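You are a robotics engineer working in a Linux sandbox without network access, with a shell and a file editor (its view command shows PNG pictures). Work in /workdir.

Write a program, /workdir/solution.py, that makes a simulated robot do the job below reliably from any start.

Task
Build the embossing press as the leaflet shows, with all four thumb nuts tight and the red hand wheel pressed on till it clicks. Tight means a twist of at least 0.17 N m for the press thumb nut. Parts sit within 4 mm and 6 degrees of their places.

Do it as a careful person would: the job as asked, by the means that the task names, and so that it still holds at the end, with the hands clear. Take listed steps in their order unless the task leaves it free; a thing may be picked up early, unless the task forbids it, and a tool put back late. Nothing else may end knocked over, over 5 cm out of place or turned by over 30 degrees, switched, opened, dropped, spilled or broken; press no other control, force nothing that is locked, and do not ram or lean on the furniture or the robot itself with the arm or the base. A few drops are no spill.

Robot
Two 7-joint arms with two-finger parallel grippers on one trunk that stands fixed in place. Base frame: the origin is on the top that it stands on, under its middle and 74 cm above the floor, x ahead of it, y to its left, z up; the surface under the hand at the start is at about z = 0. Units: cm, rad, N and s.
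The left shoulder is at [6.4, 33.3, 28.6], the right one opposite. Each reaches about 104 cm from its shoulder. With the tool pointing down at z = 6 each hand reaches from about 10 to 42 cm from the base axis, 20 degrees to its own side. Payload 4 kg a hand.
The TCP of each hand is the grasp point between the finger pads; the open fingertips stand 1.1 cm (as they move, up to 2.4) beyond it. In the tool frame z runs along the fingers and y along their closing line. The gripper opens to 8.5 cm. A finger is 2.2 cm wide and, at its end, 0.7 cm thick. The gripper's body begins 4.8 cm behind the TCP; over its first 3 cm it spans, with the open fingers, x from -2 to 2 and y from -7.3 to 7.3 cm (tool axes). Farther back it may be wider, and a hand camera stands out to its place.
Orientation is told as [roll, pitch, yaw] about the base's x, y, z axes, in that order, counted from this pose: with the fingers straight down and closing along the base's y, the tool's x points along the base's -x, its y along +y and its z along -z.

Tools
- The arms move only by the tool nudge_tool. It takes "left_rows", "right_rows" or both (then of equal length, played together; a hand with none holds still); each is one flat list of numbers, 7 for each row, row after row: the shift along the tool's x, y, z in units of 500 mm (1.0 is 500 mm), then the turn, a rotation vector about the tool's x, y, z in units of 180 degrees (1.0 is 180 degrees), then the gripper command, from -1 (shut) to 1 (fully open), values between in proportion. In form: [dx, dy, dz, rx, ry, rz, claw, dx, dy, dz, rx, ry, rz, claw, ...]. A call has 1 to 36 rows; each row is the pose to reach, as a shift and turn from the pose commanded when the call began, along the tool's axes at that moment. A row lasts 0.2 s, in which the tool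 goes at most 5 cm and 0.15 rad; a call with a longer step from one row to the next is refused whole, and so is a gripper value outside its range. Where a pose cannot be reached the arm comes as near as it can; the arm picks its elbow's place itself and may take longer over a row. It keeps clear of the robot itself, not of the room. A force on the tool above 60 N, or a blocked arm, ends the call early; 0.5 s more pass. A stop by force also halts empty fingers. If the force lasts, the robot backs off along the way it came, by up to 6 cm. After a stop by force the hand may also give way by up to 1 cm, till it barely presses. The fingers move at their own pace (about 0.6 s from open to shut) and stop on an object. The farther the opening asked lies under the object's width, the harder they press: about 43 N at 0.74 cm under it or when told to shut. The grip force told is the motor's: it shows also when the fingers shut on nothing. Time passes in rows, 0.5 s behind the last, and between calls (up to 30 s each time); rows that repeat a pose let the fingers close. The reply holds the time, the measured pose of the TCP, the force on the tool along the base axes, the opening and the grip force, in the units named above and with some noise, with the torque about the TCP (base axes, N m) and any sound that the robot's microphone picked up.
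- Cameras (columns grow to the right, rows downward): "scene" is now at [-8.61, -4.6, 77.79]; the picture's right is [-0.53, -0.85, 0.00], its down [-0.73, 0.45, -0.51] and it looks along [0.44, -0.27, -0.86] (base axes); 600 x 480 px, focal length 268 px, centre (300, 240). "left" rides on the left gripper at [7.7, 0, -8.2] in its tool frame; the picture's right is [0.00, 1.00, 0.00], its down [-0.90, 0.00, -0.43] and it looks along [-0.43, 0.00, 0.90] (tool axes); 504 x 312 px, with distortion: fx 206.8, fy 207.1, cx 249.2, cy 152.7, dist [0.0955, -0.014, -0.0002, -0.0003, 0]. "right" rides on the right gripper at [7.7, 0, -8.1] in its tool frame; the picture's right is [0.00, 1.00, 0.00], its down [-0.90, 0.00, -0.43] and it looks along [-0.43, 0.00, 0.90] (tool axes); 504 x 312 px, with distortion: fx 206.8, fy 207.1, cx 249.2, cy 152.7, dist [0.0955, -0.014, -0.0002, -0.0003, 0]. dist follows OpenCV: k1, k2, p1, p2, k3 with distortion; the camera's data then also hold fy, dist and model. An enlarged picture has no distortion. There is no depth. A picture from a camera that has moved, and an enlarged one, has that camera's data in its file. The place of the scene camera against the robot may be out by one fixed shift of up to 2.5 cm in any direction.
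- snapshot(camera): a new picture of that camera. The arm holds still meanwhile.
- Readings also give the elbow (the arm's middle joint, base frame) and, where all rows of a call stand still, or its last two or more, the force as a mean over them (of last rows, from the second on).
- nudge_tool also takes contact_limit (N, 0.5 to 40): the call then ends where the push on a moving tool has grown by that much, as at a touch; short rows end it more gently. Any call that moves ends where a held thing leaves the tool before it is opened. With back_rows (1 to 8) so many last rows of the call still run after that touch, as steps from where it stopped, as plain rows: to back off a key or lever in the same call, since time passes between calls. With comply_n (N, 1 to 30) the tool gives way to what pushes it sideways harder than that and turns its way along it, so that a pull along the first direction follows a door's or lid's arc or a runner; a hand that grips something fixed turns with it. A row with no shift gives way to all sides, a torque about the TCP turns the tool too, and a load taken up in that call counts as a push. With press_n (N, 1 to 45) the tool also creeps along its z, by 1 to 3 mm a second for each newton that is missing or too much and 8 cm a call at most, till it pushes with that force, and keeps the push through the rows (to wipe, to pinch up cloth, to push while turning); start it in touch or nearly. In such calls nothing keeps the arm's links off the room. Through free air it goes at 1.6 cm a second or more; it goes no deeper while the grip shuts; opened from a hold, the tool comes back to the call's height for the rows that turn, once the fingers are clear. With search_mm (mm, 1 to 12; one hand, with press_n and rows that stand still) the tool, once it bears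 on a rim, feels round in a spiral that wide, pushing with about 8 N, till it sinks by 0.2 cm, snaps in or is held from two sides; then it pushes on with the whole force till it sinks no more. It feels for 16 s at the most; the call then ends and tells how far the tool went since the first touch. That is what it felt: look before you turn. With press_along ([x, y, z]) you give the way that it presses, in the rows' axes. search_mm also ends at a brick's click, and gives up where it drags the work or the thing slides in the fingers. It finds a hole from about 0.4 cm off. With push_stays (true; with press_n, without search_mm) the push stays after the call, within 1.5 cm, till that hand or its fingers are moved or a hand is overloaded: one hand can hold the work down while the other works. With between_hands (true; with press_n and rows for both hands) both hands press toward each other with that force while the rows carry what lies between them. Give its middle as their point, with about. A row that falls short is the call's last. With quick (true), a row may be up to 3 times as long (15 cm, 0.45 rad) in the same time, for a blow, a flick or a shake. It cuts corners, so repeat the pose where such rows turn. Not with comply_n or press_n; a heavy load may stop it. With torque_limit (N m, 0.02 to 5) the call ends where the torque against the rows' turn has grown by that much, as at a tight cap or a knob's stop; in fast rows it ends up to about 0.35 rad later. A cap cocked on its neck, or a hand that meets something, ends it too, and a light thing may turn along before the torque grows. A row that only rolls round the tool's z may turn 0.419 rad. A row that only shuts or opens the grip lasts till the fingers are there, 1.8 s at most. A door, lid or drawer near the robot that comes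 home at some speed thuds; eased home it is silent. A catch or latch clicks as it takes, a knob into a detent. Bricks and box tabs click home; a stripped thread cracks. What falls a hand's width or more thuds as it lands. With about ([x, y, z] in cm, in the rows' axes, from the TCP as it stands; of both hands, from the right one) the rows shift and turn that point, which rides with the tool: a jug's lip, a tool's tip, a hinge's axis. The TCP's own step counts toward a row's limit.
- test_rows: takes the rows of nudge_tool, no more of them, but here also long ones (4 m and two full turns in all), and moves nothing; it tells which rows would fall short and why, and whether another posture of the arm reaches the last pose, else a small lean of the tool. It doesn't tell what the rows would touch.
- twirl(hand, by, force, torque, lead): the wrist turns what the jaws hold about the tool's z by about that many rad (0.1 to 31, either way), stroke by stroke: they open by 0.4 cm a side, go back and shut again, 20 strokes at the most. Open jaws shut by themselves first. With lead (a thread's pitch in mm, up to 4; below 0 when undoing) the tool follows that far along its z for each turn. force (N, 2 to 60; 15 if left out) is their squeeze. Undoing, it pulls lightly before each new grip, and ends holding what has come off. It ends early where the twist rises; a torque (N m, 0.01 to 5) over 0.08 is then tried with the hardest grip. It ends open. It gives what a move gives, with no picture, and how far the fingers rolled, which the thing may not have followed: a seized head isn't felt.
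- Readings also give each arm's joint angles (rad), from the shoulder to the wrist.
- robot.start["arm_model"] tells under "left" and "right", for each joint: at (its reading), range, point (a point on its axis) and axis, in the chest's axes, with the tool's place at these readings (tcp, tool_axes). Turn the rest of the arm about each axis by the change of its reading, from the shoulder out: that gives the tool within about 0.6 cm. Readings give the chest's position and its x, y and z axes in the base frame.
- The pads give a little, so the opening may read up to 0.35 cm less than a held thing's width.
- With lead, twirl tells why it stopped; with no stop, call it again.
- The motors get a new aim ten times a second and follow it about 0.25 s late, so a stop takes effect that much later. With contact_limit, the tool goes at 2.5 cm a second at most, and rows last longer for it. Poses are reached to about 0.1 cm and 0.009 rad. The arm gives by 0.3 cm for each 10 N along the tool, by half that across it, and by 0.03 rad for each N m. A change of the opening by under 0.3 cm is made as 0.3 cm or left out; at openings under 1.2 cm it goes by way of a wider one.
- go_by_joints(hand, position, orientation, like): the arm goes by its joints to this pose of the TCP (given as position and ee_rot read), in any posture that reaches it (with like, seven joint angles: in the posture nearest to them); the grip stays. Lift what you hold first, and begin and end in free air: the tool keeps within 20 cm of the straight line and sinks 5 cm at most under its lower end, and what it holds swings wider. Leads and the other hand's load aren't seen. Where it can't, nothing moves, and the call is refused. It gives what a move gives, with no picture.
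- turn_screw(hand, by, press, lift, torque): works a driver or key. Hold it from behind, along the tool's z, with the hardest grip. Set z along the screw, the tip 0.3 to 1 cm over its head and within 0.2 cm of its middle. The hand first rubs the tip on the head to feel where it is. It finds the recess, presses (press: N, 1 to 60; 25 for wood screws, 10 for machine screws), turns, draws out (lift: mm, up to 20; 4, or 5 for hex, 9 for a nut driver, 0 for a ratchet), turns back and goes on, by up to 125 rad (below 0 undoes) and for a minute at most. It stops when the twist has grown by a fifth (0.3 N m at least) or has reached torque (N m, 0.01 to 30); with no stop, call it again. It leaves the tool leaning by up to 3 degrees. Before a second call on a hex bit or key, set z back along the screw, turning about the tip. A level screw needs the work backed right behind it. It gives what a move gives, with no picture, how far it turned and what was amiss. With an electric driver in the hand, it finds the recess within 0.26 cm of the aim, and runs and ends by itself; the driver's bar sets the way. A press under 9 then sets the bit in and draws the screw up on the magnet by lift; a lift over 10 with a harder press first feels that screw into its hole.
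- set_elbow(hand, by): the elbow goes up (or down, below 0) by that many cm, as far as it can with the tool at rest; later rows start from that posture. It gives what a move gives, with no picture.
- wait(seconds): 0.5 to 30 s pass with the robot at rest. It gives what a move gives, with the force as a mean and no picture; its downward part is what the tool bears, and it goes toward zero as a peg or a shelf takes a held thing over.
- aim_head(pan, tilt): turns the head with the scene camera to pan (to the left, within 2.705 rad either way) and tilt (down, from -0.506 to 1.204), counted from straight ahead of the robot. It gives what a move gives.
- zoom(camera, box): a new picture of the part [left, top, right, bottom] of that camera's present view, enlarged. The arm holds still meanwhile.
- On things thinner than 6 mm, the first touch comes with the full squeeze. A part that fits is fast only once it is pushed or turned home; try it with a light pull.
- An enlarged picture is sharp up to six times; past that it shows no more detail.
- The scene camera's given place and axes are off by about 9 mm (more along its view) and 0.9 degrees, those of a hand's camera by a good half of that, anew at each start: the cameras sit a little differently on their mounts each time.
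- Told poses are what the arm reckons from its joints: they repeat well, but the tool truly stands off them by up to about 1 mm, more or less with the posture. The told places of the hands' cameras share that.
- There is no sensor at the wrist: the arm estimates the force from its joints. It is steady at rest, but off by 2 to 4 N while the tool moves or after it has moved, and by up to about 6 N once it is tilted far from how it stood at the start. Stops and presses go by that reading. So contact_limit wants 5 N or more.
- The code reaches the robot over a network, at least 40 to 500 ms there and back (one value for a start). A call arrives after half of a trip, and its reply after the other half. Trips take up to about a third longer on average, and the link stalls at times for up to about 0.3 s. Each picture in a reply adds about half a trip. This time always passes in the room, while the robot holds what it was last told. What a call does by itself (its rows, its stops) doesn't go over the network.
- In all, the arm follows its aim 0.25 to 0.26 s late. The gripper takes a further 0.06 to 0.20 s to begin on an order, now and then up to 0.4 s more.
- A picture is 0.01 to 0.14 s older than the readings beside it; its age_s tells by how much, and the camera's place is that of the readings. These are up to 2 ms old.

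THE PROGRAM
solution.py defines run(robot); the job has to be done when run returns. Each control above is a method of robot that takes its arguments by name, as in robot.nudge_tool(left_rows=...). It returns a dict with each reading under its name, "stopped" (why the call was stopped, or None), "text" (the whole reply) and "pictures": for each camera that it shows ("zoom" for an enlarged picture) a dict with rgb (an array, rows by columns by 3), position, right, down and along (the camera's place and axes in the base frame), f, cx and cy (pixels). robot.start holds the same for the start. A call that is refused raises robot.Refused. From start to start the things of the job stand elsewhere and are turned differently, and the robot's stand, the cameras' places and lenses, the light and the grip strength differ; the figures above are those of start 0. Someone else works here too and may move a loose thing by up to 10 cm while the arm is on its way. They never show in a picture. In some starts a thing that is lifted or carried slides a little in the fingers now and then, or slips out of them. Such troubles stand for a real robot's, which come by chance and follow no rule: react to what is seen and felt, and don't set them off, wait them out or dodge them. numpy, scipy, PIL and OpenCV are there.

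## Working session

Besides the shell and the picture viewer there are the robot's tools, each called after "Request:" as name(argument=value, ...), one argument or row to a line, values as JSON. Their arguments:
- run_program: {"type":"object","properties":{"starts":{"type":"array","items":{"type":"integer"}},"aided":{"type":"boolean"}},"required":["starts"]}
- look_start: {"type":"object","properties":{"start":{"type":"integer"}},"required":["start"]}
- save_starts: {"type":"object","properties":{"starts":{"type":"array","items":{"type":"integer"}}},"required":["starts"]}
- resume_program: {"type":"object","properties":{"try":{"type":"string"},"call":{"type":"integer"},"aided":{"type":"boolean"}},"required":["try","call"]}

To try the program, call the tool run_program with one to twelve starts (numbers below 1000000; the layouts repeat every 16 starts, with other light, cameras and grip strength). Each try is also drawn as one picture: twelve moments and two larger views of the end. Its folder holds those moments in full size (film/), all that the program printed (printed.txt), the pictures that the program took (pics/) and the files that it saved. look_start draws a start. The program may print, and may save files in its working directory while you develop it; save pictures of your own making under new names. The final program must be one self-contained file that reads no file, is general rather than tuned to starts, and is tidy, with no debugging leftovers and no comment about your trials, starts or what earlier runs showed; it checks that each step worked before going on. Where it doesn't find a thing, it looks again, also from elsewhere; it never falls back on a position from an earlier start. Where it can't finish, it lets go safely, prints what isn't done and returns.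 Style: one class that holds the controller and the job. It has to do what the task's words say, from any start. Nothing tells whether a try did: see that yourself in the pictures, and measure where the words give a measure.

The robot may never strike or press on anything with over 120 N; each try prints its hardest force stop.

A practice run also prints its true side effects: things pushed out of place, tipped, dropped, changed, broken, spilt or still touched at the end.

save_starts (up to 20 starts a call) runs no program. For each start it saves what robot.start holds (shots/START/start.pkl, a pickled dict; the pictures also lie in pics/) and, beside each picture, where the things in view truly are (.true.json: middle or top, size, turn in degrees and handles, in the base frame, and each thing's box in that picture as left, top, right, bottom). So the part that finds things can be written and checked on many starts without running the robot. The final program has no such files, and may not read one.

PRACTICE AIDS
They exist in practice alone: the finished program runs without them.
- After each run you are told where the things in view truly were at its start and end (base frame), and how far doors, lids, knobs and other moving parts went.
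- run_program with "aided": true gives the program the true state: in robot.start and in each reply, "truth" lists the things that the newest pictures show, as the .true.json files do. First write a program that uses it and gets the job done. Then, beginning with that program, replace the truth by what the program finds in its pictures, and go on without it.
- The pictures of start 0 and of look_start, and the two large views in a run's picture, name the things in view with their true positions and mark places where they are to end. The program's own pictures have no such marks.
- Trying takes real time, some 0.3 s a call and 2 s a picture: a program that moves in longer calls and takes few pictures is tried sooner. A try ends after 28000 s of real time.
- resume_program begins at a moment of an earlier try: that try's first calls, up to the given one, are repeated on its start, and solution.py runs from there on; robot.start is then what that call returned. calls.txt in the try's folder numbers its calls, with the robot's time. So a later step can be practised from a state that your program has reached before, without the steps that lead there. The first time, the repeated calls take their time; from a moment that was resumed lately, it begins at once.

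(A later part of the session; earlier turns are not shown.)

```bash
cd /workdir && cat dev/harness.py && cat dev/ed.py dev/logs.py dev/q1.py && ls dev runs runs/023* | head -150
```

```text
# ================= development harness (not part of the final program)
import pickle, time, os, traceback, sys, builtins
CONFIG = dict()
LOG = None
def short(t):
    for a, b in (("the force on the tool changed by as much as was asked", "CONTACT"), ("; the commanded pose now lies on the row's line, as far along as the tool got", ""), ("; the commanded pose is now the measured one", ""), ("stopped in ", ""), ("it sank and bears again, or is held from two sides", "SANK"), ("tool went since the first touch", ""), (" (left hand)", ""), (" (right hand)", "")): t = t.replace(a, b)
    return t
def _fmt(x):
    if isinstance(x, str): return short(x)
    if isinstance(x, np.ndarray): return np.array2string(x.astype(float), precision=2, suppress_small=True, separator=' ', max_line_width=200).replace('  ', ' ')
    if isinstance(x, (float, np.floating)): return f'{x:.2f}'
    return str(x)
def trace(*a):
    if LOG: LOG.write(f'{SPY.n:4d} {SPY.t:6.1f} ' + ' '.join(_fmt(x) for x in a) + '\n'); LOG.flush()
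def print(*a, **k):
    trace('PRINT', *a)
    if LOG and a and str(a[0]).startswith('Setback') and not isinstance(sys.exc_info()[1], (RuntimeError, SPY.Refused)): trace(traceback.format_exc())
    builtins.print(*a, **k)
class Spy:
    def __init__(s, robot): s.r = robot; s.n = 0; s.start = robot.start; s.Refused = robot.Refused; s.t = 0; s.pics = []
    def __getattr__(s, name):
        f = getattr(s.r, name)
        def g(**k):
            try: r = f(**k)
            except s.Refused as e:
                s.n += 1; trace('REFUSED', name, str(e)[:300]); raise
            s.n += 1
            if 'time' in r: s.t = r['time']
            extra = [l for l in r['text'].split('\n') if l.strip() and not l.startswith(('left_', 'right_', 'chest', 'head', 'time', 'left joints', 'right joints'))]
            text = short(' / '.join(extra) or r['stopped'] or '')
            if name not in ('zoom', 'snapshot') and text and not (text.endswith('CONTACT') and len(text) < 18): trace('#', name, '|', text[:400])
            if name == 'zoom': s.pics.append(r['pictures']['zoom'])
            return r
        return g
_fit, _track, _calibration = fit_pose, track, calibration
_drawn = {}; _last = []
def _name(part): return next((k for k, p in KINDS.items() if p is part), 'press')
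def fit_pose(views, part, T, spread, about=None, blockers=(), search=True):
    f = _fit(views, part, T, spread, about, blockers, search); _last.append(f)
    if LOG:
        for v in views: _drawn.setdefault(v.n, (v, []))[1].append((_name(part), part.shape, f, list(blockers)))
    return f
def track(views, part, T, spread, about=None, blockers=(), wide=None):
    _last.clear(); f = _track(views, part, T, spread, about, blockers, wide)
    trace('  track', _name(part), 'trust', f.trust, 'sup', np.array([g.support for g in _last]), f.step)
    for v in views:
        if v.n in _drawn: _drawn[v.n][1][:] = [e for e in _drawn[v.n][1] if e[2] is f or not any(e[2] is g for g in _last)]
    return f
def calibration(r):
    out = _calibration(r); trace('  calibration', len(r[-1]), vector_of(out[0]) * [1, 1, 1, 100, 100, 100], f'{out[2]:.4f}'); return out
def _flush():
    for n, (v, fits) in list(_drawn.items()):
        im = cv2.resize(v.rgb[..., ::-1], None, fx=1.5, fy=1.5, interpolation=cv2.INTER_CUBIC)
        im = (255 * (im / 255.) ** 0.8).astype(np.uint8)
        best = {}
        for name, sh, f, bl in fits:
            key = (name, *np.round(f.pose[:2, 3] / 4))
            if key not in best or f.evidence >= best[key][2].evidence: best[key] = (name, sh, f, bl)
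        for j, (name, sh, f, bl) in enumerate(best.values()):
            if len(best) > 4 and f.score < 0.5: continue
            i = visible_edges(v, sh, f.pose, bl)
            for u in (project(v, apply(f.pose, sh.points[i])) + 0.5) * 1.5 - 0.5: cv2.circle(im, tuple((u * 16).round().astype(int)), 10, (255, 0, 255) if name != 'press' else (0, 255, 0), -1, cv2.LINE_AA, 4)
            u = project(v, f.pose[:3, 3]) * 1.5
            cv2.putText(im, f'{name} {f.score:.2f} {f.trust:.2f}', (3, 28 + 14 * j) if len(best) <= 3 else tuple(u.astype(int)), 0, 0.45, (0, 255, 255), 1)
        cv2.imwrite(f'fit_{n:04d}.jpg', im, [1, 85])
    _drawn.clear()
def where(T): return np.r_[T[:3, 3], np.degrees(yaw_of(T)), np.degrees(angle_between(T[:3, 2], Z))]
class Dev(PressBuilder):
    def look(s, *a, **k):
        if len(_drawn) > 3: _flush()
        v = super().look(*a, **k); v.n = s.robot.n; _drawn[v.n] = (v, [])
        if CONFIG.get('keep'):
            pickle.dump(dict(picture=s.robot.pics[-1], lens=s.lens, wood=s.wood, tool=v.tool, w=s.width(), things=s.things, held=s.held, press=s.press), open(f'view_{s.robot.n:04d}.pkl', 'wb'))
        s.robot.pics.clear()
        return v
    def recheck(s, thing):
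        _last.clear(); before = thing.pose
        try: super().recheck(thing)
        finally: trace('  recheck', thing.name, 'trust', np.array([f.trust for f in _last]), 'score', max(f.score for f in _last), vector_of(inv(before) @ thing.pose)[[0, 1, 5]])
    def examine(s, thing, guess):
        f = super().examine(thing, guess); trace('  examine', thing.name, where(guess), '->', *(() if f is None else (where(f.pose), 'trust', f.trust))); return f
    def find(s, thing):
        trace('find', thing.name, where(thing.pose)); super().find(thing); trace('found', thing.name, where(thing.pose))
    def survey(s, names, first):
        super().survey(names, first); trace('survey', ' '.join(f'{t.name[:5]}={t.score:.2f}' for t in s.things))
    def choose_station(s, view):
        T = super().choose_station(view); trace('station', where(T), apart(T[:3, 3], s.foot), 'from', where(s.press.pose)); return T
    def take(s, thing, grips, ends, back=9):
        p = super().take(thing, grips, ends, back); trace('take', thing.name, s.width(), 'lean', np.degrees(angle_between(s.tool()[:3, 2], -Z)), 'radial', apart(s.tool()[:3, 3], s.foot)); return p
    def lower(s, target):
        def once(tag):
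            s._hs = []; ok = PressBuilder.lower(s, target); hs = s._hs[1:]; hs = hs[:1] if hs[0] < target.home else hs
            trace(tag, target.name, ok, len(hs) - 1, ' '.join(f'{h:.2f}' for h in hs)); return ok
        for r in CONFIG.get('trials', []):
            a = np.random.default_rng(s.robot.n).uniform(0, 7); off = r * np.array([np.cos(a), np.sin(a)]); P = s.press.pose; H = s.held.in_hand
            s.settle(s.tool_for(target.pose @ shift(*off), target.entry + 0.3)); once(f'TRIAL {r} {_fmt(off)}')
            s.glide((target.entry + 0.8 - s.height_over(target.pose)) * (s.press.pose @ target.pose)[:3, 2], pace=0.4); s.aim(target, target.entry + 0.3)
            trace('   moved', vector_of(inv(P) @ s.press.pose)[[0, 1, 5]], 'slid', vector_of(s.held.in_hand @ inv(H))[[0, 2, 4]])
        return once('lower')
    def height_over(s, place):
        h = super().height_over(place); getattr(s, '_hs', []).append(h); return h
    def track_bed(s, view):
        b = super().track_bed(view); trace('  bed at', b.seat.pose[:2, 3]); return b
    def turn_over(s, thing):
        trace('turn over', thing.name, where(thing.pose)); super().turn_over(thing)
    def put_down(s, T):
        trace('put down', where(T)); super().put_down(T)
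    def order(s, name, **k):
        if name == 'twirl' and CONFIG.get('no_twirl'): s._tight = True; return 'rose to the torque'
        if name == 'go_by_joints' and s.held: trace('carry by joints')
        r = super().order(name, **k)
        if k.get('press_n') and not k.get('search_mm'): trace('  pushed', k['press_n'], s.reading('wrist_force') @ s.press.pose[:3, :3])
        return r
    def inspect(s, thing):
        h = super().inspect(thing)
        return 0 if CONFIG.get('no_twirl') else h
    def follow(s, poses, hand=None, **feel):
        drops = CONFIG.get('drop', {})
        if s.held and drops.get(s.held.name) and len(poses) > 20 and not feel and s.held.origin[2, 2] > 0.9:
            k = int((len(poses) - 1) * drops[s.held.name].pop(0)); super().follow(poses[:k + 1]); trace('FORCED DROP', s.held.name, where(s.tool() @ s.held.in_hand))
            s.opening[s.hand] = min(OPEN, s.grips.width + 0.8); super().follow(poses[k + 1:k + 4] or poses[-1:]); s.jaws(0)
        return super().follow(poses, hand, **feel)
    def steps(s):
        for k, (title, job) in enumerate(super().steps()):
            if CONFIG.get('first', 0) <= k <= CONFIG.get('last', 99):
                def go(k=k, title=title, job=job):
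                    _flush(); d = {a: v for a, v in s.__dict__.items() if a not in ('robot', 'state')}; d['_step'] = k
                    pickle.dump(d, open(f'state_{s.robot.n:04d}.pkl', 'wb')); trace('===', k, title, f'cpu {time.process_time():.0f}'); job()
                yield title, go
def run(robot):
    global SPY, LOG
    SPY = Spy(robot); LOG = open('log.txt', 'w')
    if CONFIG.get('resume'):
        b = Dev.__new__(Dev); b.__dict__.update(pickle.load(open(CONFIG['resume'], 'rb'))); b.robot, b.state = SPY, robot.start
        CONFIG['first'] = b._step; SPY.n = int(CONFIG['resume'][-8:-4])
    else: b = Dev(SPY)
    if CONFIG.get('random_drops'):
        g = np.random.default_rng(int(abs(robot.start['pictures']['scene']['position'].sum()) * 1e4) + CONFIG.get('seed', 0))
        CONFIG['drop'] = {n: [round(g.uniform(0.1, 1.0), 2)] for n in g.choice(CONFIG.get('drop_kinds', list(KINDS)[1:]), CONFIG['random_drops'], replace=False).tolist()}; trace('DROPS', CONFIG['drop'])
    try: (globals().get('experiment') or Dev.build)(b)
    except Exception: trace(traceback.format_exc()); traceback.print_exc(file=sys.stdout)
    finally:
        _flush(); trace('end', f'cpu {time.process_time():.0f}', *([where(b.press.pose)] if b.press else []))
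def sub(f, a, b, count=1):
    s = open(f).read(); assert a in s, (f, a); open(f, 'w').write(s.replace(a, b, count))
def cut(f, start, end, new):
    s = open(f).read(); i = s.index(start); j = s.index(end, i); open(f, 'w').write(s[:i] + new + s[j:])
A, B, C, D, E, F, H = ['/workdir/' + p for p in ('src/a_geom.py', 'src/b_parts.py', 'src/c_kin.py', 'src/d_vision.py', 'src/e_steps.py', 'src/f_job.py', 'dev/harness.py')]
import sys,glob,re,collections
out=collections.defaultdict(list)
for f in sorted(glob.glob(f'/workdir/runs/{sys.argv[1]}*/log.txt')):
    s=f.split('start')[1].split('/')[0]
    for l in open(f):
        m=re.search(r' lower (.*?) (True|False) (\d+) (.*)',l)
        if m:
            h=m[4].split()
            out[m[1]].append(h[-1] if m[3]=='0' else f'[{s}]{m[3]}@{h[0]}>{h[-1]}'+('!' if m[2]=='False' else ''))
for k,v in out.items():
    clean=[float(x) for x in v if x[0]!='[']
    print(f'{k}: {len(clean)} direct ({min(clean,default=0):.2f}..{max(clean,default=0):.2f}) |',' '.join(x for x in v if x[0]=='[' and (len(sys.argv)<3 or '!' in x or int(re.search(r'\](\d+)@',x)[1])>=int(sys.argv[2]))))
import sys,glob,pickle,time; sys.path.insert(0,'/workdir'); sys.path.insert(0,'/workdir/dev')
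import solution as S; from solution import *
S.fit_pose=S._fit; fit_pose=S._fit; S.track=S._track; track=S._track
def load(f):
    d=pickle.load(open(f,'rb'))
    v=make_view(d['picture'],d['lens'],d['wood'],[(hand_shape(round(min(OPEN,d['w']),1)),d['tool'])]); v.tool=d['tool']
    for t in d['things']:
        if not hasattr(t,'lost'): t.lost=False
    return v,d
def builder(d):
    b=PressBuilder.__new__(PressBuilder); b.things,b.press,b.held=d['things'],d['press'],d['held']; return b
dev:
c1.py
close.pkl
ctl0.py
data.py
e1.py
e2.py
e3.py
e4.py
e5.py
ed.py
g1.py
harness.py
k1.py
leaf.png
leaf.py
lib0.py
logs.py
m.png
m1.py
m2.png
m2.py
m3.py
m4.py
mont.py
q1.py
q10.py
q11.py
q2.py
q3.py
q4.py
q5.py
q6.py
q7.py
q8.py
q9.py
r1.py
r2.py
refine.py
t1.py
t2.py
t3.py
taps.py
v0.py
v1.py
x1.py
x2.py
x3.py

runs:
002_start1
003_start1
004_start1
005_start1
006_start1
007_start10
007_start13
007_start15
007_start19
007_start37
007_start4
008_start1
008_start10
008_start4
009_start4
010_start4
011_start1
011_start10
011_start4
012_start1
013_start1
014_start1
015_start1
016_start1
017_start1
018_start1
019_start48
019_start49
019_start50
019_start51
019_start52
019_start53
019_start54
019_start55
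020_start56
020_start57
020_start58
020_start59
020_start60
020_start61
020_start62
020_start63
020_start64
020_start65
020_start66
020_start67
021_start60
022_start57
022_start61
022_start65
022_start67
023_start68
023_start69
023_start70
023_start71
023_start72
023_start73
023_start74
023_start75

runs/023_start68:
calls.txt
film
film.png
fit_0007.jpg
fit_0010.jpg
fit_0013.jpg
fit_0016.jpg
fit_0019.jpg
fit_0022.jpg
fit_0025.jpg
fit_0028.jpg
fit_0031.jpg
fit_0034.jpg
fit_0037.jpg
fit_0040.jpg
fit_0043.jpg
fit_0047.jpg
fit_0050.jpg
fit_0054.jpg
fit_0057.jpg
fit_0060.jpg
fit_0063.jpg
fit_0066.jpg
fit_0069.jpg
fit_0072.jpg
fit_0083.jpg
fit_0092.jpg
fit_0096.jpg
fit_0107.jpg
fit_0116.jpg
fit_0120.jpg
fit_0131.jpg
fit_0135.jpg
fit_0143.jpg
fit_0147.jpg
fit_0163.jpg
fit_0166.jpg
fit_0169.jpg
fit_0172.jpg
```

```bash
cd /workdir && python3 dev/logs.py 023 | cut -c1-220 | head -300
```

```text
frame: 10 direct (-0.03..0.23) | [69]1@9.13>1.13! [69]1@7.31>0.01 [72]1@9.14>1.10! [72]1@9.03>1.12! [73]1@11.50>9.51! [73]1@9.17>1.19! [73]1@0.31>0.27! [73]1@11.12>9.08! [73]1@9.19>2.59! [73]1@2.12>-0.01 [74]1@9.16>1.13!
steel roller: 6 direct (0.01..0.05) | 
die: 4 direct (-0.09..0.02) | 
drive roller: 3 direct (-0.02..0.03) | 
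block: 4 direct (0.03..0.05) | [71]1@1.16>0.03 [71]1@0.80>0.03
top plate: 1 direct (0.01..0.01) | [69]1@0.40>-0.04 [71]1@0.36>-0.04
nut: 11 direct (0.56..0.62) | [69]1@1.60>0.60
wheel: 2 direct (-0.11..-0.05) | [71]1@1.77>0.15
bed: 3 direct (-0.01..0.11) | [73]1@0.37>-0.06
```

```bash
cd /workdir && for s in 70 72 73 74 75; do echo "##### $s"; grep -E "DROP|PRINT|found|turn over|put down|REFUSED|===|take|force" runs/023_start$s/log.txt | cut -c1-170 | tail -42; done
```

```text
##### 70
   0    0.0 DROPS {'bed': [0.68], 'nut': [0.49], 'steel roller': [0.7]}
   0    0.0 === 0 find the base cpu 1
   3    4.6 REFUSED go_by_joints it found no way there; nothing moved
   4   10.1 PRINT Setback: the arm did not arrive.
   4   10.1 === 0 find the base cpu 1
   7   11.8 REFUSED go_by_joints it found no way there; nothing moved
   8   14.4 PRINT Setback: the arm did not arrive.
   8   14.4 === 0 find the base cpu 1
  11   16.3 REFUSED go_by_joints it found no way there; nothing moved
  12   17.5 PRINT Setback: the arm did not arrive.
  12   17.5 === 0 find the base cpu 1
  15   19.3 REFUSED go_by_joints it found no way there; nothing moved
  16   20.5 PRINT Setback: the arm did not arrive.
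  16   20.5 === 0 find the base cpu 2
  19   22.2 REFUSED go_by_joints it found no way there; nothing moved
  20   23.5 PRINT Setback: the arm did not arrive.
  20   23.5 === 0 find the base cpu 2
  23   25.2 REFUSED go_by_joints it found no way there; nothing moved
  24   26.5 PRINT Setback: the arm did not arrive.
  24   26.5 === 0 find the base cpu 2
  27   28.3 REFUSED go_by_joints it found no way there; nothing moved
  28   29.4 PRINT Setback: the arm did not arrive.
  28   29.4 === 0 find the base cpu 2
  31   31.2 REFUSED go_by_joints it found no way there; nothing moved
  32   32.4 PRINT Setback: the arm did not arrive.
  32   32.4 PRINT Not done: find the base, find the parts, set up the base, fit the frame, fit the frame, fit the steel roller, fit the bed, fit the die, fit the drive ro
##### 72
 184  407.2 take steel roller 2.96 lean 0.11 radial 38.56
 199  440.1 === 6 fit the bed cpu 50
 211  470.6 take bed 5.60 lean 11.40 radial 26.65
 226  498.9 === 7 fit the die cpu 53
 238  518.8 take die 4.80 lean 0.00 radial 40.45
 240  523.0 FORCED DROP die [ 37.7 -19.72  2.93 86.4  0.26]
 242  525.7 PRINT Setback: the die slipped out of the fingers.
 243  528.1 === 7 fit the die cpu 54
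 249  538.5 found die [ 37.52 -20.35  0.6  86.02  0. ]
 262  571.0 PRINT Setback: the jaws missed the die.
 263  573.2 === 7 fit the die cpu 63
 270  584.4 found die [ 37.66 -20.24  0.6  86.31  0. ]
 282  614.4 PRINT Setback: row 1: the held thing left the tool.
 283  617.0 === 7 fit the die cpu 71
 298  640.1 take die 4.80 lean 0.11 radial 35.14
 312  663.5 === 8 fit the drive roller cpu 74
 324  683.4 take drive roller 3.00 lean 0.21 radial 44.50
 326  689.6 FORCED DROP drive roller [ 36.21 -46.68  15.14 -152.5   0.21]
 328  692.4 PRINT Setback: the drive roller slipped out of the fingers.
 329  693.9 === 8 fit the drive roller cpu 75
 344  727.5 found drive roller [ 38.94 -49.23  1.5 166.79  0. ]
 353  748.3 PRINT Setback: the fingers met something on the way to the drive roller.
 354  750.4 === 8 fit the drive roller cpu 85
 360  762.6 found drive roller [ 38.92 -49.25  1.5 166.7  0. ]
 369  787.0 PRINT Setback: the fingers met something on the way to the drive roller.
 370  789.1 === 8 fit the drive roller cpu 91
 376  804.8 found drive roller [ 38.93 -49.25  1.5 166.82  0. ]
 385  826.3 PRINT Setback: the fingers met something on the way to the drive roller.
 386  828.5 === 8 fit the drive roller cpu 98
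 392  844.3 found drive roller [ 38.87 -49.24  1.5 166.65  0. ]
 397  856.9 # nudge_tool | stops so far: 1, the hardest at 71 N / row 2: the force on the tool passed its limit at 71 N (the readings are from after the stop)
 397  856.9 PRINT Setback: row 2: the force on the tool passed its limit at 71 N (the readings are from after the stop).
 398  858.6 === 8 fit the drive roller cpu 103
 402  864.5 # nudge_tool | stops so far: 2, the hardest at 74 N / row 2: the force on the tool passed its limit at 74 N (the readings are from after the stop)
 402  864.5 PRINT Setback: row 2: the force on the tool passed its limit at 74 N (the readings are from after the stop).
 403  866.2 === 8 fit the drive roller cpu 105
 411  888.1 PRINT Setback: the fingers met something on the way to the drive roller.
 412  890.3 === 8 fit the drive roller cpu 106
 418  905.7 found drive roller [ 38.85 -49.4  1.5 167.43  0. ]
 423  918.4 # nudge_tool | stops so far: 3, the hardest at 74 N / row 2: the force on the tool passed its limit at 68 N (the readings are from after the stop)
 423  918.4 PRINT Setback: row 2: the force on the tool passed its limit at 68 N (the readings are from after the stop).
 424  920.4 PRINT Not done: fit the drive roller, centre the bed, fit the block, fit the block, fit the top plate, fit the nut, fit the nut, fit the nut, fit the nut, fit
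##### 73
  71  163.5 take base 1.01 lean 6.70 radial 29.93
  95  218.2 === 3 fit the frame cpu 26
 106  236.9 take frame 7.21 lean 0.33 radial 34.85
 137  308.5 === 4 fit the frame cpu 29
 149  330.8 take frame 7.21 lean 0.16 radial 40.07
 174  385.5 === 5 fit the steel roller cpu 31
 186  406.0 take steel roller 2.97 lean 0.11 radial 37.51
 201  438.4 === 6 fit the bed cpu 32
 213  470.1 take bed 5.60 lean 11.40 radial 25.00
 229  507.8 === 7 fit the die cpu 35
 241  528.3 take die 4.79 lean 0.16 radial 38.76
 252  549.2 PRINT Setback: the die slipped out of the fingers.
 253  550.5 PRINT Setback: row 2: the held thing left the tool.
 254  552.5 === 7 fit the die cpu 37
 260  571.2 found die [ 30.5 -37.94  5.3  78.38  0.49]
 260  571.2 === 8 fit the drive roller cpu 44
 269  597.4 take drive roller 2.97 lean 0.52 radial 43.08
 271  602.7 FORCED DROP drive roller [ 36.07 -51.44 12.96 175.73  0.11]
 273  606.0 PRINT Setback: the drive roller slipped out of the fingers.
 274  607.6 === 8 fit the drive roller cpu 46
 289  641.0 found drive roller [ 35.62 -48.43  1.5 168.68  0. ]
 294  655.2 # nudge_tool | stops so far: 1, the hardest at 68 N / row 3: the force on the tool passed its limit at 68 N (the readings are from after the stop)
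 294  655.2 PRINT Setback: row 3: the force on the tool passed its limit at 68 N (the readings are from after the stop).
 295  657.2 === 8 fit the drive roller cpu 55
 299  663.2 # nudge_tool | stops so far: 2, the hardest at 76 N / row 3: the force on the tool passed its limit at 76 N (the readings are from after the stop)
 299  663.2 PRINT Setback: row 3: the force on the tool passed its limit at 76 N (the readings are from after the stop).
 300  665.2 === 8 fit the drive roller cpu 56
 304  670.9 # nudge_tool | stops so far: 3, the hardest at 79 N / row 3: the force on the tool passed its limit at 79 N (the readings are from after the stop)
 304  670.9 PRINT Setback: row 3: the force on the tool passed its limit at 79 N (the readings are from after the stop).
 305  672.9 === 8 fit the drive roller cpu 57
 309  678.9 # nudge_tool | stops so far: 4, the hardest at 82 N / row 3: the force on the tool passed its limit at 82 N (the readings are from after the stop)
 309  678.9 PRINT Setback: row 3: the force on the tool passed its limit at 82 N (the readings are from after the stop).
 310  680.9 === 8 fit the drive roller cpu 58
 314  686.9 # nudge_tool | stops so far: 5, the hardest at 82 N / row 3: the force on the tool passed its limit at 60 N (the readings are from after the stop)
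 314  686.9 PRINT Setback: row 3: the force on the tool passed its limit at 60 N (the readings are from after the stop).
 315  688.9 === 8 fit the drive roller cpu 59
 319  694.9 # nudge_tool | stops so far: 6, the hardest at 82 N / row 2: the force on the tool passed its limit at 60 N (the readings are from after the stop)
 319  694.9 PRINT Setback: row 2: the force on the tool passed its limit at 60 N (the readings are from after the stop).
 320  696.9 === 8 fit the drive roller cpu 60
 322  700.2 # nudge_tool | stops so far: 7, the hardest at 82 N / row 4: the force on the tool passed its limit at 60 N (the readings are from after the stop)
 322  700.2 PRINT Setback: row 4: the force on the tool passed its limit at 60 N (the readings are from after the stop).
 323  702.0 PRINT Not done: fit the drive roller, centre the bed, fit the block, fit the block, fit the top plate, fit the nut, fit the nut, fit the nut, fit the nut, fit
##### 74
 106  220.6 take frame 7.18 lean 0.33 radial 38.87
 108  224.9 FORCED DROP frame [ 27.06 -57.25  3.92 81.28  0.42]
 110  227.9 PRINT Setback: the frame slipped out of the fingers.
 111  229.6 === 3 fit the frame cpu 27
 126  259.1 found frame [ 21.42 -73.97  0.6  86.72  0. ]
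 137  278.4 take frame 7.18 lean 0.40 radial 43.77
 153  313.5 === 4 fit the frame cpu 35
 157  321.2 PRINT Setback: the frame is not where it was.
 158  323.2 === 4 fit the frame cpu 35
 174  354.8 found frame [ 27.18 -56.96  2.23 -87.41 90. ]
 174  354.8 turn over frame [ 27.18 -56.96  2.23 -87.41 90. ]
 189  391.5 take frame 7.18 lean 0.11 radial 29.18
 189  391.5 put down [ 29.38 -71.06  1.29 -117.41  90. ]
 218  463.3 found frame [ 33.58 -72.71  3.24 176.62 89.96]
 218  463.3 turn over frame [ 33.58 -72.71  3.24 176.62 89.96]
 230  493.6 PRINT Setback: the fingers met something on the way to the frame.
 231  495.7 === 4 fit the frame cpu 82
 237  508.5 found frame [ 33.59 -72.68  3.24 176.52 89.96]
 237  508.5 turn over frame [ 33.59 -72.68  3.24 176.52 89.96]
 246  536.8 PRINT Setback: the fingers met something on the way to the frame.
 247  538.9 === 4 fit the frame cpu 93
 253  546.9 found frame [ 33.55 -72.69  3.24 176.49 89.96]
 253  546.9 turn over frame [ 33.55 -72.69  3.24 176.49 89.96]
 258  570.6 # nudge_tool | stops so far: 1, the hardest at 60 N / row 5: the force on the tool passed its limit at 60 N (the readings are from after the stop)
 258  570.6 PRINT Setback: row 5: the force on the tool passed its limit at 60 N (the readings are from after the stop).
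 259  572.4 === 4 fit the frame cpu 104
 259  572.4 turn over frame [ 33.55 -72.69  3.24 176.49 89.96]
 264  586.2 # nudge_tool | stops so far: 2, the hardest at 60 N / row 5: the force on the tool passed its limit at 60 N (the readings are from after the stop)
 264  586.2 PRINT Setback: row 5: the force on the tool passed its limit at 60 N (the readings are from after the stop).
 265  588.1 === 4 fit the frame cpu 106
 265  588.1 turn over frame [ 33.55 -72.69  3.24 176.49 89.96]
 270  601.4 # nudge_tool | stops so far: 3, the hardest at 60 N / row 5: the force on the tool passed its limit at 60 N (the readings are from after the stop)
 270  601.4 PRINT Setback: row 5: the force on the tool passed its limit at 60 N (the readings are from after the stop).
 271  603.3 === 4 fit the frame cpu 107
 271  603.3 turn over frame [ 33.55 -72.69  3.24 176.49 89.96]
 276  616.7 # nudge_tool | stops so far: 4, the hardest at 60 N / row 5: the force on the tool passed its limit at 60 N (the readings are from after the stop)
 276  616.7 PRINT Setback: row 5: the force on the tool passed its limit at 60 N (the readings are from after the stop).
 277  618.5 === 4 fit the frame cpu 108
 277  618.5 turn over frame [ 33.55 -72.69  3.24 176.49 89.96]
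 282  632.1 # nudge_tool | stops so far: 5, the hardest at 60 N / row 5: the force on the tool passed its limit at 60 N (the readings are from after the stop)
 282  632.1 PRINT Setback: row 5: the force on the tool passed its limit at 60 N (the readings are from after the stop).
 283  633.9 PRINT Not done: fit the frame, fit the steel roller, fit the bed, fit the die, fit the drive roller, centre the bed, fit the block, fit the block, fit the top
##### 75
  97  243.2 found drive roller [ 38.28 -67.31  2.1  87.92  0. ]
 108  265.2 REFUSED go_by_joints it found no way there; nothing moved
 110  272.5 PRINT Setback: the arm did not arrive.
 110  272.5 === 1 find the parts cpu 38
 150  356.0 found drive roller [ 38.25 -67.29  2.4  87.9  0. ]
 167  397.7 found die [ 36.37 -10.57  1.4  91.52  0. ]
 167  397.7 === 2 set up the base cpu 76
 179  428.9 take base 0.99 lean 6.99 radial 21.75
 204  493.9 === 3 fit the frame cpu 80
 215  513.1 take frame 7.19 lean 0.06 radial 37.95
 227  546.5 === 4 fit the frame cpu 81
 239  568.9 take frame 7.19 lean 0.11 radial 42.96
 257  623.9 === 5 fit the steel roller cpu 83
 269  644.0 take steel roller 2.97 lean 0.41 radial 41.25
 284  676.5 === 6 fit the bed cpu 85
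 296  707.6 take bed 5.64 lean 11.69 radial 23.74
 299  719.9 FORCED DROP bed [ 33.38 -37.39 13.62 -74.89  0.31]
 301  722.9 PRINT Setback: the bed slipped out of the fingers.
 302  724.7 === 6 fit the bed cpu 86
 478 1315.0 found bed [ 41.43 -62.28  1.6  -2.03 180. ]
 478 1315.0 turn over bed [ 41.43 -62.28  1.6  -2.03 180. ]
 484 1335.9 PRINT Setback: the bed is not where it was.
 485 1338.7 === 6 fit the bed cpu 321
 502 1379.1 found bed [ 42.07 -61.97  1.15 178.02 171.25]
 502 1379.1 turn over bed [ 42.07 -61.97  1.15 178.02 171.25]
 505 1392.3 PRINT Setback: a pose is out of reach.
 505 1392.3 === 6 fit the bed cpu 346
 505 1392.3 turn over bed [ 42.07 -61.97  1.15 178.02 171.25]
 508 1396.5 PRINT Setback: a pose is out of reach.
 508 1396.5 === 6 fit the bed cpu 348
 508 1396.5 turn over bed [ 42.07 -61.97  1.15 178.02 171.25]
 511 1400.7 PRINT Setback: a pose is out of reach.
 511 1400.7 === 6 fit the bed cpu 349
 511 1400.7 turn over bed [ 42.07 -61.97  1.15 178.02 171.25]
 514 1404.8 PRINT Setback: a pose is out of reach.
 514 1404.8 === 6 fit the bed cpu 351
 514 1404.8 turn over bed [ 42.07 -61.97  1.15 178.02 171.25]
 517 1408.8 PRINT Setback: a pose is out of reach.
 517 1408.8 === 6 fit the bed cpu 352
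 517 1408.8 turn over bed [ 42.07 -61.97  1.15 178.02 171.25]
 520 1412.8 PRINT Setback: a pose is out of reach.
 520 1412.8 PRINT Not done: fit the bed, fit the die, fit the drive roller, centre the bed, fit the block, fit the block, fit the top plate, fit the nut, fit the nut, fit
```

View /workdir/start0/pics/000_scene.png

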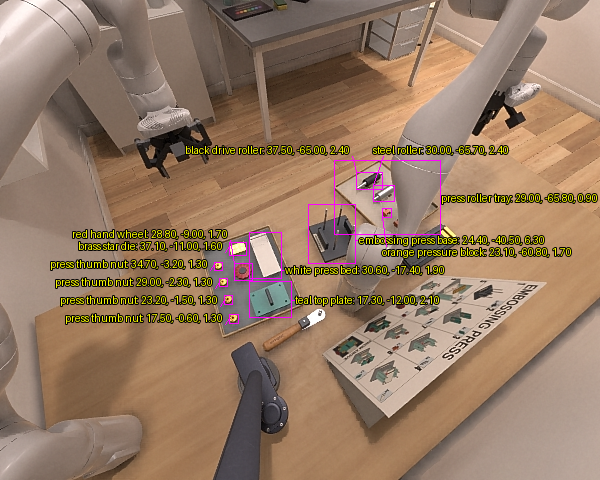

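```bash
cd /workdir && cp -r src src_v4 && for f in runs/0{19,20,22,23}_*/log.txt; do awk -v f=$f '/FORCED DROP/{fd=NR} /Setback/{ if (NR-fd>3 && ($0 ~ /slipped|left the tool/)) print f, $0 }' $f; done | cut -c1-200; echo; grep -n -B6 -A4 "REFUSED" runs/023_start69/log.txt | cut -c1-260 | head -60; echo; grep -h survey runs/02[03]_*/log.txt | cut -c1-230
```

```text
runs/020_start62/log.txt  115  267.9 PRINT Setback: the frame slipped out of the fingers.
runs/022_start57/log.txt  690 1485.5 PRINT Setback: the nut slipped out of the fingers.
runs/022_start61/log.txt  727 1434.5 PRINT Setback: the nut slipped out of the fingers.
runs/023_start72/log.txt  282  614.4 PRINT Setback: row 1: the held thing left the tool.
runs/023_start73/log.txt  252  549.2 PRINT Setback: the die slipped out of the fingers.
runs/023_start73/log.txt  253  550.5 PRINT Setback: row 2: the held thing left the tool.

185- 627 1408.0   track press trust 0.69 sup [0.86 0.86] [-0.01 -0.  -0.02 0.  0.  0. ]
186- 634 1417.4   track nut trust 0.86 sup [0.35 0.65 0.75] [ 0.02 -0.02 0.56 0.01 -0.01 0. ]
187- 634 1417.4 === 17 fit the wheel cpu 189
188- 638 1435.4   recheck wheel trust [1.03] score 1.03 [-0.05 -0.04 -0. ]
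189- 646 1448.7 take wheel 5.19 lean 45.09 radial 30.99
190- 648 1452.8 carry by joints
191: 649 1452.8 REFUSED go_by_joints it found no way there; nothing moved
192- 651 1463.5 # nudge_tool | right hand out of reach, approached as far as the arm can: row 9 (row 9: joint 1 at its end (1 is at the shoulder); short by 0.6 cm and 0.07 rad)
193- 651 1463.5 PRINT Setback: the arm did not arrive.
194- 651 1463.5 put down [26.79 -9.52 0.6 -0.  0. ]
195- 652 1465.2 carry by joints
--
197- 659 1485.9 find wheel [26.81 -9.48 0.68 -0.01 0.2 ]
198- 665 1502.0   examine wheel [26.81 -9.48 0.68 -0.01 0.2 ] -> [26.91 -9.54 0.6  0.47 0. ] trust 1.20
199- 665 1502.0 found wheel [26.91 -9.54 0.6  0.47 0. ]
200- 669 1524.3   recheck wheel trust [1.03] score 1.03 [-0.  0.03 -0. ]
201- 677 1537.7 take wheel 5.19 lean 45.21 radial 31.13
202- 679 1542.1 carry by joints
203: 680 1542.1 REFUSED go_by_joints it found no way there; nothing moved
204- 682 1552.7 # nudge_tool | right hand out of reach, approached as far as the arm can: row 9 (row 9: joint 1 at its end (1 is at the shoulder); short by 0.6 cm and 0.07 rad)
205- 682 1552.7 PRINT Setback: the arm did not arrive.
206- 682 1552.7 put down [26.91 -9.51 0.6  0.47 0. ]
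207- 683 1554.6 carry by joints
--
209- 690 1575.0 find wheel [26.89 -9.5  0.71 0.51 0.14]
210- 696 1590.9   examine wheel [26.89 -9.5  0.71 0.51 0.14] -> [27.03 -9.46 0.61 0.85 0.14] trust 1.20
211- 696 1590.9 found wheel [27.03 -9.46 0.6  0.85 0.14]
212- 700 1612.5   recheck wheel trust [1.04] score 1.04 [-0.05 0.02 -0. ]
213- 708 1626.0 take wheel 5.19 lean 44.98 radial 31.19
214- 710 1630.2 carry by joints
215: 711 1630.2 REFUSED go_by_joints it found no way there; nothing moved
216- 713 1640.8 # nudge_tool | right hand out of reach, approached as far as the arm can: row 9 (row 9: joint 1 at its end (1 is at the shoulder); short by 0.6 cm and 0.07 rad)
217- 713 1640.8 PRINT Setback: the arm did not arrive.
218- 713 1640.8 put down [26.98 -9.44 0.6  0.85 0.14]
219- 714 1642.5 carry by joints
--
221- 721 1663.2 find wheel [27.  -9.36 0.68 0.97 0.04]
222- 727 1679.1   examine wheel [27.  -9.36 0.68 0.97 0.04] -> [27.03 -9.37 0.63 0.46 0. ] trust 1.19
223- 727 1679.1 found wheel [27.03 -9.37 0.6  0.46 0. ]
224- 731 1700.0   recheck wheel trust [1.05] score 1.05 [-0.01 0.05 -0. ]
225- 739 1713.5 take wheel 5.19 lean 44.69 radial 31.37
226- 741 1717.8 carry by joints
227: 742 1717.8 REFUSED go_by_joints it found no way there; nothing moved
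228- 746 1731.7   track wheel trust 1.08 sup [0.6 0.62 0.67] [-0.04 -0.  0.  -0.  0.  -0. ]
229- 746 1731.7   track press trust 0.83 sup [0.87 0.87] [-0.07 0.1  0.05 -0.  -0.  -0. ]
230- 750 1740.9 lower wheel True 0 -0.05
231- 753 1743.6   track wheel trust 1.01 sup [0.5 0.56 0.58] [ 0.05 -0.15 0.09 -0.  0.  0. ]

   6   10.7 survey base=1.03
  36   79.1 survey base=1.03 wheel=1.66 top p=1.14 frame=1.08 bed=1.06 steel=1.05 frame=1.04 drive=1.02 block=1.02 block=0.88 die=1.01 nut=1.16 nut=1.11 nut=1.00 nut=0.98
   5    8.2 survey base=0.92
  47  116.8 survey base=0.92 wheel=1.76 steel=1.10 top p=1.10 frame=1.07 block=1.06 frame=1.04 block=1.03 bed=1.00 nut=1.24 nut=1.22 nut=1.19 nut=1.09 die=0.98
   5    7.4 survey base=1.04
  35   77.3 survey base=1.04 wheel=1.76 top p=1.10 steel=1.07 block=1.04 block=1.03 frame=1.01 frame=0.99 bed=0.98 nut=1.24 drive=0.82 nut=0.94 nut=0.93 nut=0.93 die=0.79
  48  111.6 survey base=1.04 wheel=1.76 top p=1.10 steel=1.07 block=1.05 block=1.04 frame=1.04 frame=1.02 die=1.01 bed=0.99 nut=1.22 drive=0.86 nut=1.08 nut=1.07 nut=0.99
   6   12.2 survey base=1.02
  36   87.8 survey base=1.02 wheel=1.71 top p=1.13 drive=1.08 frame=1.08 bed=1.01 block=1.00 steel=1.00 block=0.95 frame=0.93 nut=1.14 nut=1.11 nut=1.05 nut=1.00 die=1.04
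   7   10.4 survey base=0.92
  37   84.3 survey base=0.92 wheel=1.78 top p=1.10 frame=1.06 frame=0.99 steel=0.99 drive=0.96 bed=0.96 nut=1.22 die=0.88 nut=1.10 nut=1.09 nut=1.02 block=1.03 block=0.98
   6   11.7 survey base=0.94
  33   74.4 survey base=0.94 wheel=1.76 top p=1.11 steel=1.06 frame=1.03 frame=1.03 block=1.02 bed=0.99 block=0.98 die=0.96 nut=1.24 drive=0.76 nut=1.03 nut=1.01 nut=0.94
   6   10.2 survey base=0.90
  36   81.6 survey base=0.90 wheel=1.75 top p=1.11 frame=1.09 block=1.07 steel=1.05 block=1.04 frame=1.04 bed=1.03 nut=1.20 nut=1.20 drive=0.84 nut=0.99 nut=0.71 die=1.02
   6   11.0 survey base=1.00
  33   78.1 survey base=1.00 wheel=1.75 frame=1.11 drive=1.10 top p=1.09 block=1.08 steel=1.07 frame=1.07 block=1.06 die=1.02 bed=1.02 nut=1.22 nut=1.22 nut=1.17 nut=1.13
   7   13.3 survey base=1.03
  34   72.8 survey base=1.03 wheel=1.75 top p=1.10 steel=1.09 block=1.08 frame=1.08 block=1.05 die=1.01 bed=1.00 frame=0.99 nut=1.26 nut=1.14 nut=1.11 nut=1.08 drive=0.75
   5    9.4 survey base=0.99
  32   77.6 survey base=0.99 wheel=1.75 top p=1.13 frame=1.02 steel=1.01 frame=0.98 block=0.97 block=0.97 bed=0.96 drive=0.87 nut=1.17 nut=1.15 die=0.81 nut=0.90 nut=0.83
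   6   10.1 survey base=0.94
  39   88.4 survey base=0.94 wheel=1.68 top p=1.08 block=1.03 block=1.02 frame=1.02 bed=1.00 frame=0.99 steel=0.99 nut=1.21 die=0.85 nut=1.10 nut=1.09 nut=1.06 drive=0.96
   5    8.8 survey base=0.98
  32   74.0 survey base=0.98 wheel=1.77 top p=1.10 steel=1.05 block=1.03 frame=1.03 block=1.02 bed=0.97 frame=0.96 die=0.91 nut=1.20 drive=0.88 nut=1.17 nut=1.11 nut=1.05
   7   20.1 survey base=1.00
  37   99.2 survey base=1.00 wheel=1.78 top p=1.12 drive=1.10 block=1.02 bed=1.02 frame=1.00 frame=0.99 steel=0.98 nut=1.25 block=0.94 nut=1.23 nut=1.18 nut=0.79 die=0.84
   6   11.8 survey base=0.94
  36   86.8 survey base=0.94 wheel=1.75 steel=1.11 top p=1.09 frame=1.04 frame=1.02 die=1.01 nut=1.28 bed=0.97 nut=1.23 nut=1.22 nut=1.19 drive=0.72 block=1.02 block=0.96
   6   12.3 survey base=0.98
  36   90.6 survey base=0.98 wheel=1.68 frame=1.07 top p=1.06 bed=1.04 block=1.02 frame=1.02 steel=1.01 nut=1.18 block=0.87 nut=1.15 nut=1.12 drive=0.78 nut=1.00 die=0.98
   6    9.1 survey base=1.03
  42   94.4 survey base=1.03 wheel=1.77 top p=1.12 steel=1.07 frame=1.05 block=1.03 block=1.01 bed=1.01 frame=0.99 nut=1.23 nut=1.21 nut=1.18 drive=0.84 nut=1.10 die=0.99
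  66  153.4 survey base=1.03 wheel=1.75 top p=1.12 frame=1.08 block=1.04 block=1.02 frame=1.01 steel=1.01 bed=0.96 nut=1.22 nut=1.21 nut=1.17 nut=1.14 drive=0.76 die=1.01
   6   10.8 survey base=0.80
  36   85.0 survey base=0.80 wheel=1.72 steel=1.12 block=1.11 top p=1.10 frame=1.10 block=1.09 frame=1.07 bed=1.03 nut=1.20 nut=1.15 nut=1.13 drive=0.82 nut=1.06 die=0.99
   5    7.4 survey base=0.98
  35   77.4 survey base=0.98 wheel=1.72 top p=1.11 frame=1.10 steel=1.06 bed=1.03 frame=0.97 die=0.95 nut=1.24 nut=1.24 nut=1.20 nut=1.18 drive=0.85 block=1.04 block=0.98
   7   11.8 survey base=1.02
  49  115.7 survey base=1.02 wheel=1.74 top p=1.13 frame=1.07 steel=1.03 frame=1.01 nut=1.24 bed=0.92 nut=1.21 nut=1.16 nut=1.13 drive=0.82 block=0.99 die=0.85
 131  321.7 survey base=1.02 wheel=1.74 top p=1.13 frame=1.05 steel=1.02 frame=1.02 bed=0.98 nut=1.23 nut=1.19 nut=1.11 nut=1.11 drive=0.75 die=0.71 block=1.00 block=0.95awk: fatal: cannot open file `runs/019_*/log.txt' for reading: No such file or directory
```

```bash
cd /workdir && grep -B8 -A6 "nut slipped" runs/022_start57/log.txt runs/022_start61/log.txt -h | cut -c1-200; grep -B9 -A6 "die slipped" runs/023_start73/log.txt | cut -c1-200; sed -n 275,284p runs/023_start72/calls.txt | cut -c1-200; grep -B6 -A6 "left the tool" runs/023_start72/log.txt | cut -c1-200 | tail -22
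```

```text
 675 1458.2 # nudge_tool | the right : [-0.28, -0.15, -1.03] / row 12: SANK
 677 1461.5 TRIAL 0.15 [0.01 0.15] nut True 1 1.59 0.56
 679 1463.5   track nut trust 1.08 sup [0.84 0.84] [-0.05 0.03 -0.01 0.  0.  -0. ]
 679 1463.5   track press trust 0.78 sup [0.81 0.81] [ 0.  0.02 0.01 -0.  -0.  -0. ]
 682 1468.4    moved [ 0.  0.02 -0. ] slid [-0.05 -0.01 0. ]
 687 1480.2 # nudge_tool | the right : [-0.05, -0.3, -1.14] / row 12: SANK
 689 1483.4 TRIAL 0.3 [-0.3  0.05] nut True 1 1.57 0.41
 690 1485.5 # nudge_tool | row 7: the held thing left the tool
 690 1485.5 PRINT Setback: the nut slipped out of the fingers.
 691 1487.2 === 15 fit the nut cpu 87
 691 1487.2 find nut [ 32.09 -42.76 13.48 -71.39  0.39]
 697 1502.7   examine nut [ 32.09 -42.76 13.48 -71.39  0.39] -> [ 31.92 -42.98 11.69 -71.33  0.39] trust 0.98
 697 1502.7 found nut [ 31.92 -42.98 11.69 -71.33  0.39]
 700 1518.4   recheck nut trust [1.] score 1.00 [-0.21 0.03 0. ]
 708 1532.2 take nut 2.20 lean 0.64 radial 27.61
--
 700 1396.1 lower nut True 0 0.54
 703 1398.9   track nut trust 0.79 sup [0.36 0.65 0.76] [ 0.01 -0.03 0.57 0.  -0.  0. ]
 707 1403.9   track press trust 0.90 sup [0.81 0.81] [ 0.  0.01 -0.02 0.  -0.  0. ]
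 714 1412.8   track nut trust 0.84 sup [0.34 0.68 0.76] [-0.  0.02 0.57 0.  -0.  -0. ]
 714 1412.8 === 16 fit the nut cpu 89
 718 1421.3   recheck nut trust [0.95] score 0.95 [-0.02 -0.05 -0. ]
 726 1433.1 take nut 2.39 lean 0.11 radial 33.76
 727 1434.5 # nudge_tool | row 5: the held thing left the tool
 727 1434.5 PRINT Setback: the nut slipped out of the fingers.
 728 1436.8 === 16 fit the nut cpu 90
 728 1436.8 find nut [18.43 -1.57 2.07 -0.  0. ]
 734 1450.4   examine nut [18.43 -1.57 2.07 -0.  0. ] -> [18.29 -1.5  0.57 -0.09 5.39] trust 0.86
 734 1450.4 found nut [18.29 -1.5  0.67 -0.09 5.39]
 737 1466.0   recheck nut trust [0.88] score 0.88 [ 0.08 -0.05 -0. ]
 745 1477.8 take nut 2.39 lean 5.39 radial 33.54
 241  528.3 take die 4.79 lean 0.16 radial 38.76
 244  536.4   track die trust 0.89 sup [0.59 0.59 0.84] [ 0.11 -0.02 -0.03 -0.  -0.1  0. ]
 244  536.4   track press trust 0.70 sup [0.85 0.85] [-0.  0.21 0.03 0.  0.  -0.01]
 244  536.4   track bed trust 1.03 sup [0.87 0.87] [-0.03 -0.2  0.  0.  -0.  -0. ]
 244  536.4   bed at [-0.03 -0.2 ]
 248  542.5   track die trust 0.96 sup [0.92] [-0.02 -0.  -0.  -0.  -0.  0. ]
 248  542.5   track press trust 0.59 sup [0.78 0.78] [ 0.03 0.01 0.03 0.  0.  -0. ]
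 248  542.5   track bed trust 1.07 sup [0.91] [-0.01 0.  0.  0.  -0.  -0. ]
 248  542.5   bed at [-0.05 -0.2 ]
 252  549.2 PRINT Setback: the die slipped out of the fingers.
 253  550.5 # nudge_tool | row 2: the held thing left the tool
 253  550.5 PRINT Setback: row 2: the held thing left the tool.
 254  552.5 === 7 fit the die cpu 37
 254  552.5 find die [ 30.42 -38.11  5.75 78.28  0.35]
 260  571.2   examine die [ 30.42 -38.11  5.75 78.28  0.35] -> [ 30.5 -37.94  5.3  78.38  0.49] trust 0.97
 260  571.2 found die [ 30.5 -37.94  5.3  78.38  0.49]
275 603.9 s nudge_tool
276 605.0 s nudge_tool
277 608.4 s nudge_tool
278 609.5 s nudge_tool
279 610.7 s nudge_tool
280 611.9 s nudge_tool
281 614.4 s nudge_tool
282 617.0 s nudge_tool
283 618.9 s go_by_joints
284 620.7 s nudge_tool
 262  571.0 PRINT Setback: the jaws missed the die.
 263  573.2 === 7 fit the die cpu 63
 263  573.2 find die [ 37.52 -20.28  0.6  86.06  0. ]
 270  584.4   examine die [ 37.52 -20.28  0.6  86.06  0. ] -> [ 37.66 -20.24  0.76 86.31  0. ] trust 0.95
 270  584.4 found die [ 37.66 -20.24  0.6  86.31  0. ]
 274  600.4   recheck die trust [1.04 0.43] score 1.04 [ 0.04 -0.02 0. ]
 282  614.4 # nudge_tool | row 1: the held thing left the tool
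 282  614.4 PRINT Setback: row 1: the held thing left the tool.
 283  617.0 === 7 fit the die cpu 71
 286  620.7   recheck die trust [1.03 0.53] score 1.03 [ 2.58 -0.02 0.01]
 290  626.7   recheck die trust [1.03 0.4 ] score 1.03 [ 0.01 -0.01 0. ]
 298  640.1 take die 4.80 lean 0.11 radial 35.14
 301  648.0   track die trust 0.86 sup [0.81 0.81] [-0.  -0.04 0.01 0.  0.  -0. ]
 301  648.0   track press trust 0.73 sup [0.84 0.83] [-0.03 0.09 -0.03 -0.  -0.  0. ]
```

```bash
cd /workdir && grep -c REFUSED runs/020_*/log.txt runs/022_*/log.txt | tr '\n' ' '; grep -h -B1 -A2 REFUSED runs/020_*/log.txt | cut -c1-160 | head -30; ls runs/023_start74/ | grep -c view_; grep -n "turn over" runs/023_start7[45]/log.txt | head -4; ls runs/023_start74/ | grep -E "state|view" | tr '\n' ' '; cat dev/mont.py
```

```text
runs/020_start56/log.txt:0 runs/020_start57/log.txt:1 runs/020_start58/log.txt:2 runs/020_start59/log.txt:1 runs/020_start60/log.txt:1 runs/020_start61/log.txt:1 runs/020_start62/log.txt:0 runs/020_start63/log.txt:0 runs/020_start64/log.txt:1 runs/020_start65/log.txt:0 runs/020_start66/log.txt:0 runs/020_start67/log.txt:1 runs/022_start57/log.txt:0 runs/022_start61/log.txt:0 runs/022_start65/log.txt:0 runs/022_start67/log.txt:1 1079 2669.5 carry by joints
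1080 2669.5 REFUSED go_by_joints it found no way there; nothing moved
1084 2683.5   track wheel trust 1.25 sup [0.69 0.69 0.68] [ 0.03 -0.01 -0.19 -0.  0.01 -0. ]
1084 2683.5   track press trust 0.81 sup [0.88 0.88 0.87] [-0.03 0.02 -0.03 -0.  0.  0.01]
--
  35   77.3 find drive roller [ 0.53  1.93  2.4 -87.93  0. ]
  36   77.3 REFUSED go_by_joints it found no way there; nothing moved
  38   88.9 # nudge_tool | right hand out of reach, approached as far as the arm can: row 11 (row 11: the arm would meet the robot's body; short by 1.1 cm and 0
  38   88.9 PRINT Setback: the arm did not arrive.
--
 628 1802.0 carry by joints
 629 1802.0 REFUSED go_by_joints it found no way there; nothing moved
 633 1815.3   track wheel trust 1.16 sup [0.64 0.66 0.67] [-0.02 0.01 -0.01 -0.  -0.  -0. ]
 633 1815.3   track press trust 0.82 sup [0.84 0.84 0.85] [-0.07 -0.02 -0.01 -0.  0.  -0.01]
--
 609 1810.6 carry by joints
 610 1810.6 REFUSED go_by_joints it found no way there; nothing moved
 614 1824.2   track wheel trust 1.20 sup [0.66 0.64 0.64] [ 0.02 0.  -0.13 -0.  0.01 -0. ]
 614 1824.2   track press trust 0.76 sup [0.84 0.84 0.84] [ 0.  0.06 -0.04 -0.  0.  -0.01]
--
 730 1936.4 carry by joints
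 731 1936.4 REFUSED go_by_joints it found no way there; nothing moved
 735 1949.8   track wheel trust 1.28 sup [0.56 0.58 0.71] [ 0.08 -0.15 -0.18 -0.  0.02 -0. ]
 735 1949.8   track press trust 0.81 sup [0.84 0.84 0.85] [-0.08 0.04 -0.01 -0.  0.  -0. ]
--
 839 2088.6 carry by joints
 840 2088.6 REFUSED go_by_joints it found no way there; nothing moved
 844 2102.3   track wheel trust 1.26 sup [0.65 0.69 0.69] [ 0.07 -0.07 -0.15 -0.  0.02 -0. ]
 844 2102.3   track press trust 0.80 sup [0.85 0.85 0.85] [-0.15 0.06 0.01 -0.  0.  -0. ]
--
61
runs/023_start74/log.txt:47: 174  354.8 turn over frame [ 27.18 -56.96  2.23 -87.41 90. ]
runs/023_start74/log.txt:56: 218  463.3 turn over frame [ 33.58 -72.71  3.24 176.62 89.96]
runs/023_start74/log.txt:63: 237  508.5 turn over frame [ 33.59 -72.68  3.24 176.52 89.96]
runs/023_start74/log.txt:70: 253  546.9 turn over frame [ 33.55 -72.69  3.24 176.49 89.96]
state_0000.pkl state_0023.pkl state_0041.pkl state_0095.pkl state_0111.pkl state_0153.pkl state_0158.pkl state_0231.pkl state_0247.pkl state_0259.pkl state_0265.pkl state_0271.pkl state_0277.pkl view_0005.pkl view_0008.pkl view_0011.pkl view_0014.pkl view_0017.pkl view_0020.pkl view_0023.pkl view_0026.pkl view_0029.pkl view_0032.pkl view_0035.pkl view_0038.pkl view_0041.pkl view_0045.pkl view_0058.pkl view_0062.pkl view_0076.pkl view_0080.pkl view_0083.pkl view_0086.pkl view_0089.pkl view_0092.pkl view_0095.pkl view_0098.pkl view_0114.pkl view_0117.pkl view_0120.pkl view_0123.pkl view_0126.pkl view_0129.pkl view_0140.pkl view_0147.pkl view_0153.pkl view_0157.pkl view_0161.pkl view_0164.pkl view_0167.pkl view_0170.pkl view_0174.pkl view_0178.pkl view_0181.pkl view_0199.pkl view_0202.pkl view_0205.pkl view_0208.pkl view_0211.pkl view_0214.pkl view_0218.pkl view_0222.pkl view_0225.pkl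 view_0234.pkl view_0237.pkl view_0240.pkl view_0243.pkl view_0250.pkl view_0253.pkl view_0256.pkl view_0262.pkl view_0268.pkl view_0274.pkl view_0280.pkl import sys,cv2,numpy as np
def mont(files,out,cols=4,scale=1.0,label=True):
    ims=[cv2.imread(f) if isinstance(f,str) else f for f in files]
    ims=[cv2.resize(i,None,fx=scale,fy=scale,interpolation=cv2.INTER_CUBIC if scale>1 else cv2.INTER_AREA) for i in ims]
    h=max(i.shape[0] for i in ims);w=max(i.shape[1] for i in ims)
    rows=(len(ims)+cols-1)//cols
    M=np.zeros((rows*h,cols*w,3),np.uint8)
    for k,i in enumerate(ims):
        i=i.copy()
        if label and isinstance(files[k],str): cv2.putText(i,files[k][-34:],(3,12),0,0.4,(0,255,255),1)
        M[k//cols*h:k//cols*h+i.shape[0],k%cols*w:k%cols*w+i.shape[1]]=i
    cv2.imwrite(out,M)
if __name__=='__main__':
    mont(sys.argv[4:],sys.argv[1],int(sys.argv[2]),float(sys.argv[3]))
```

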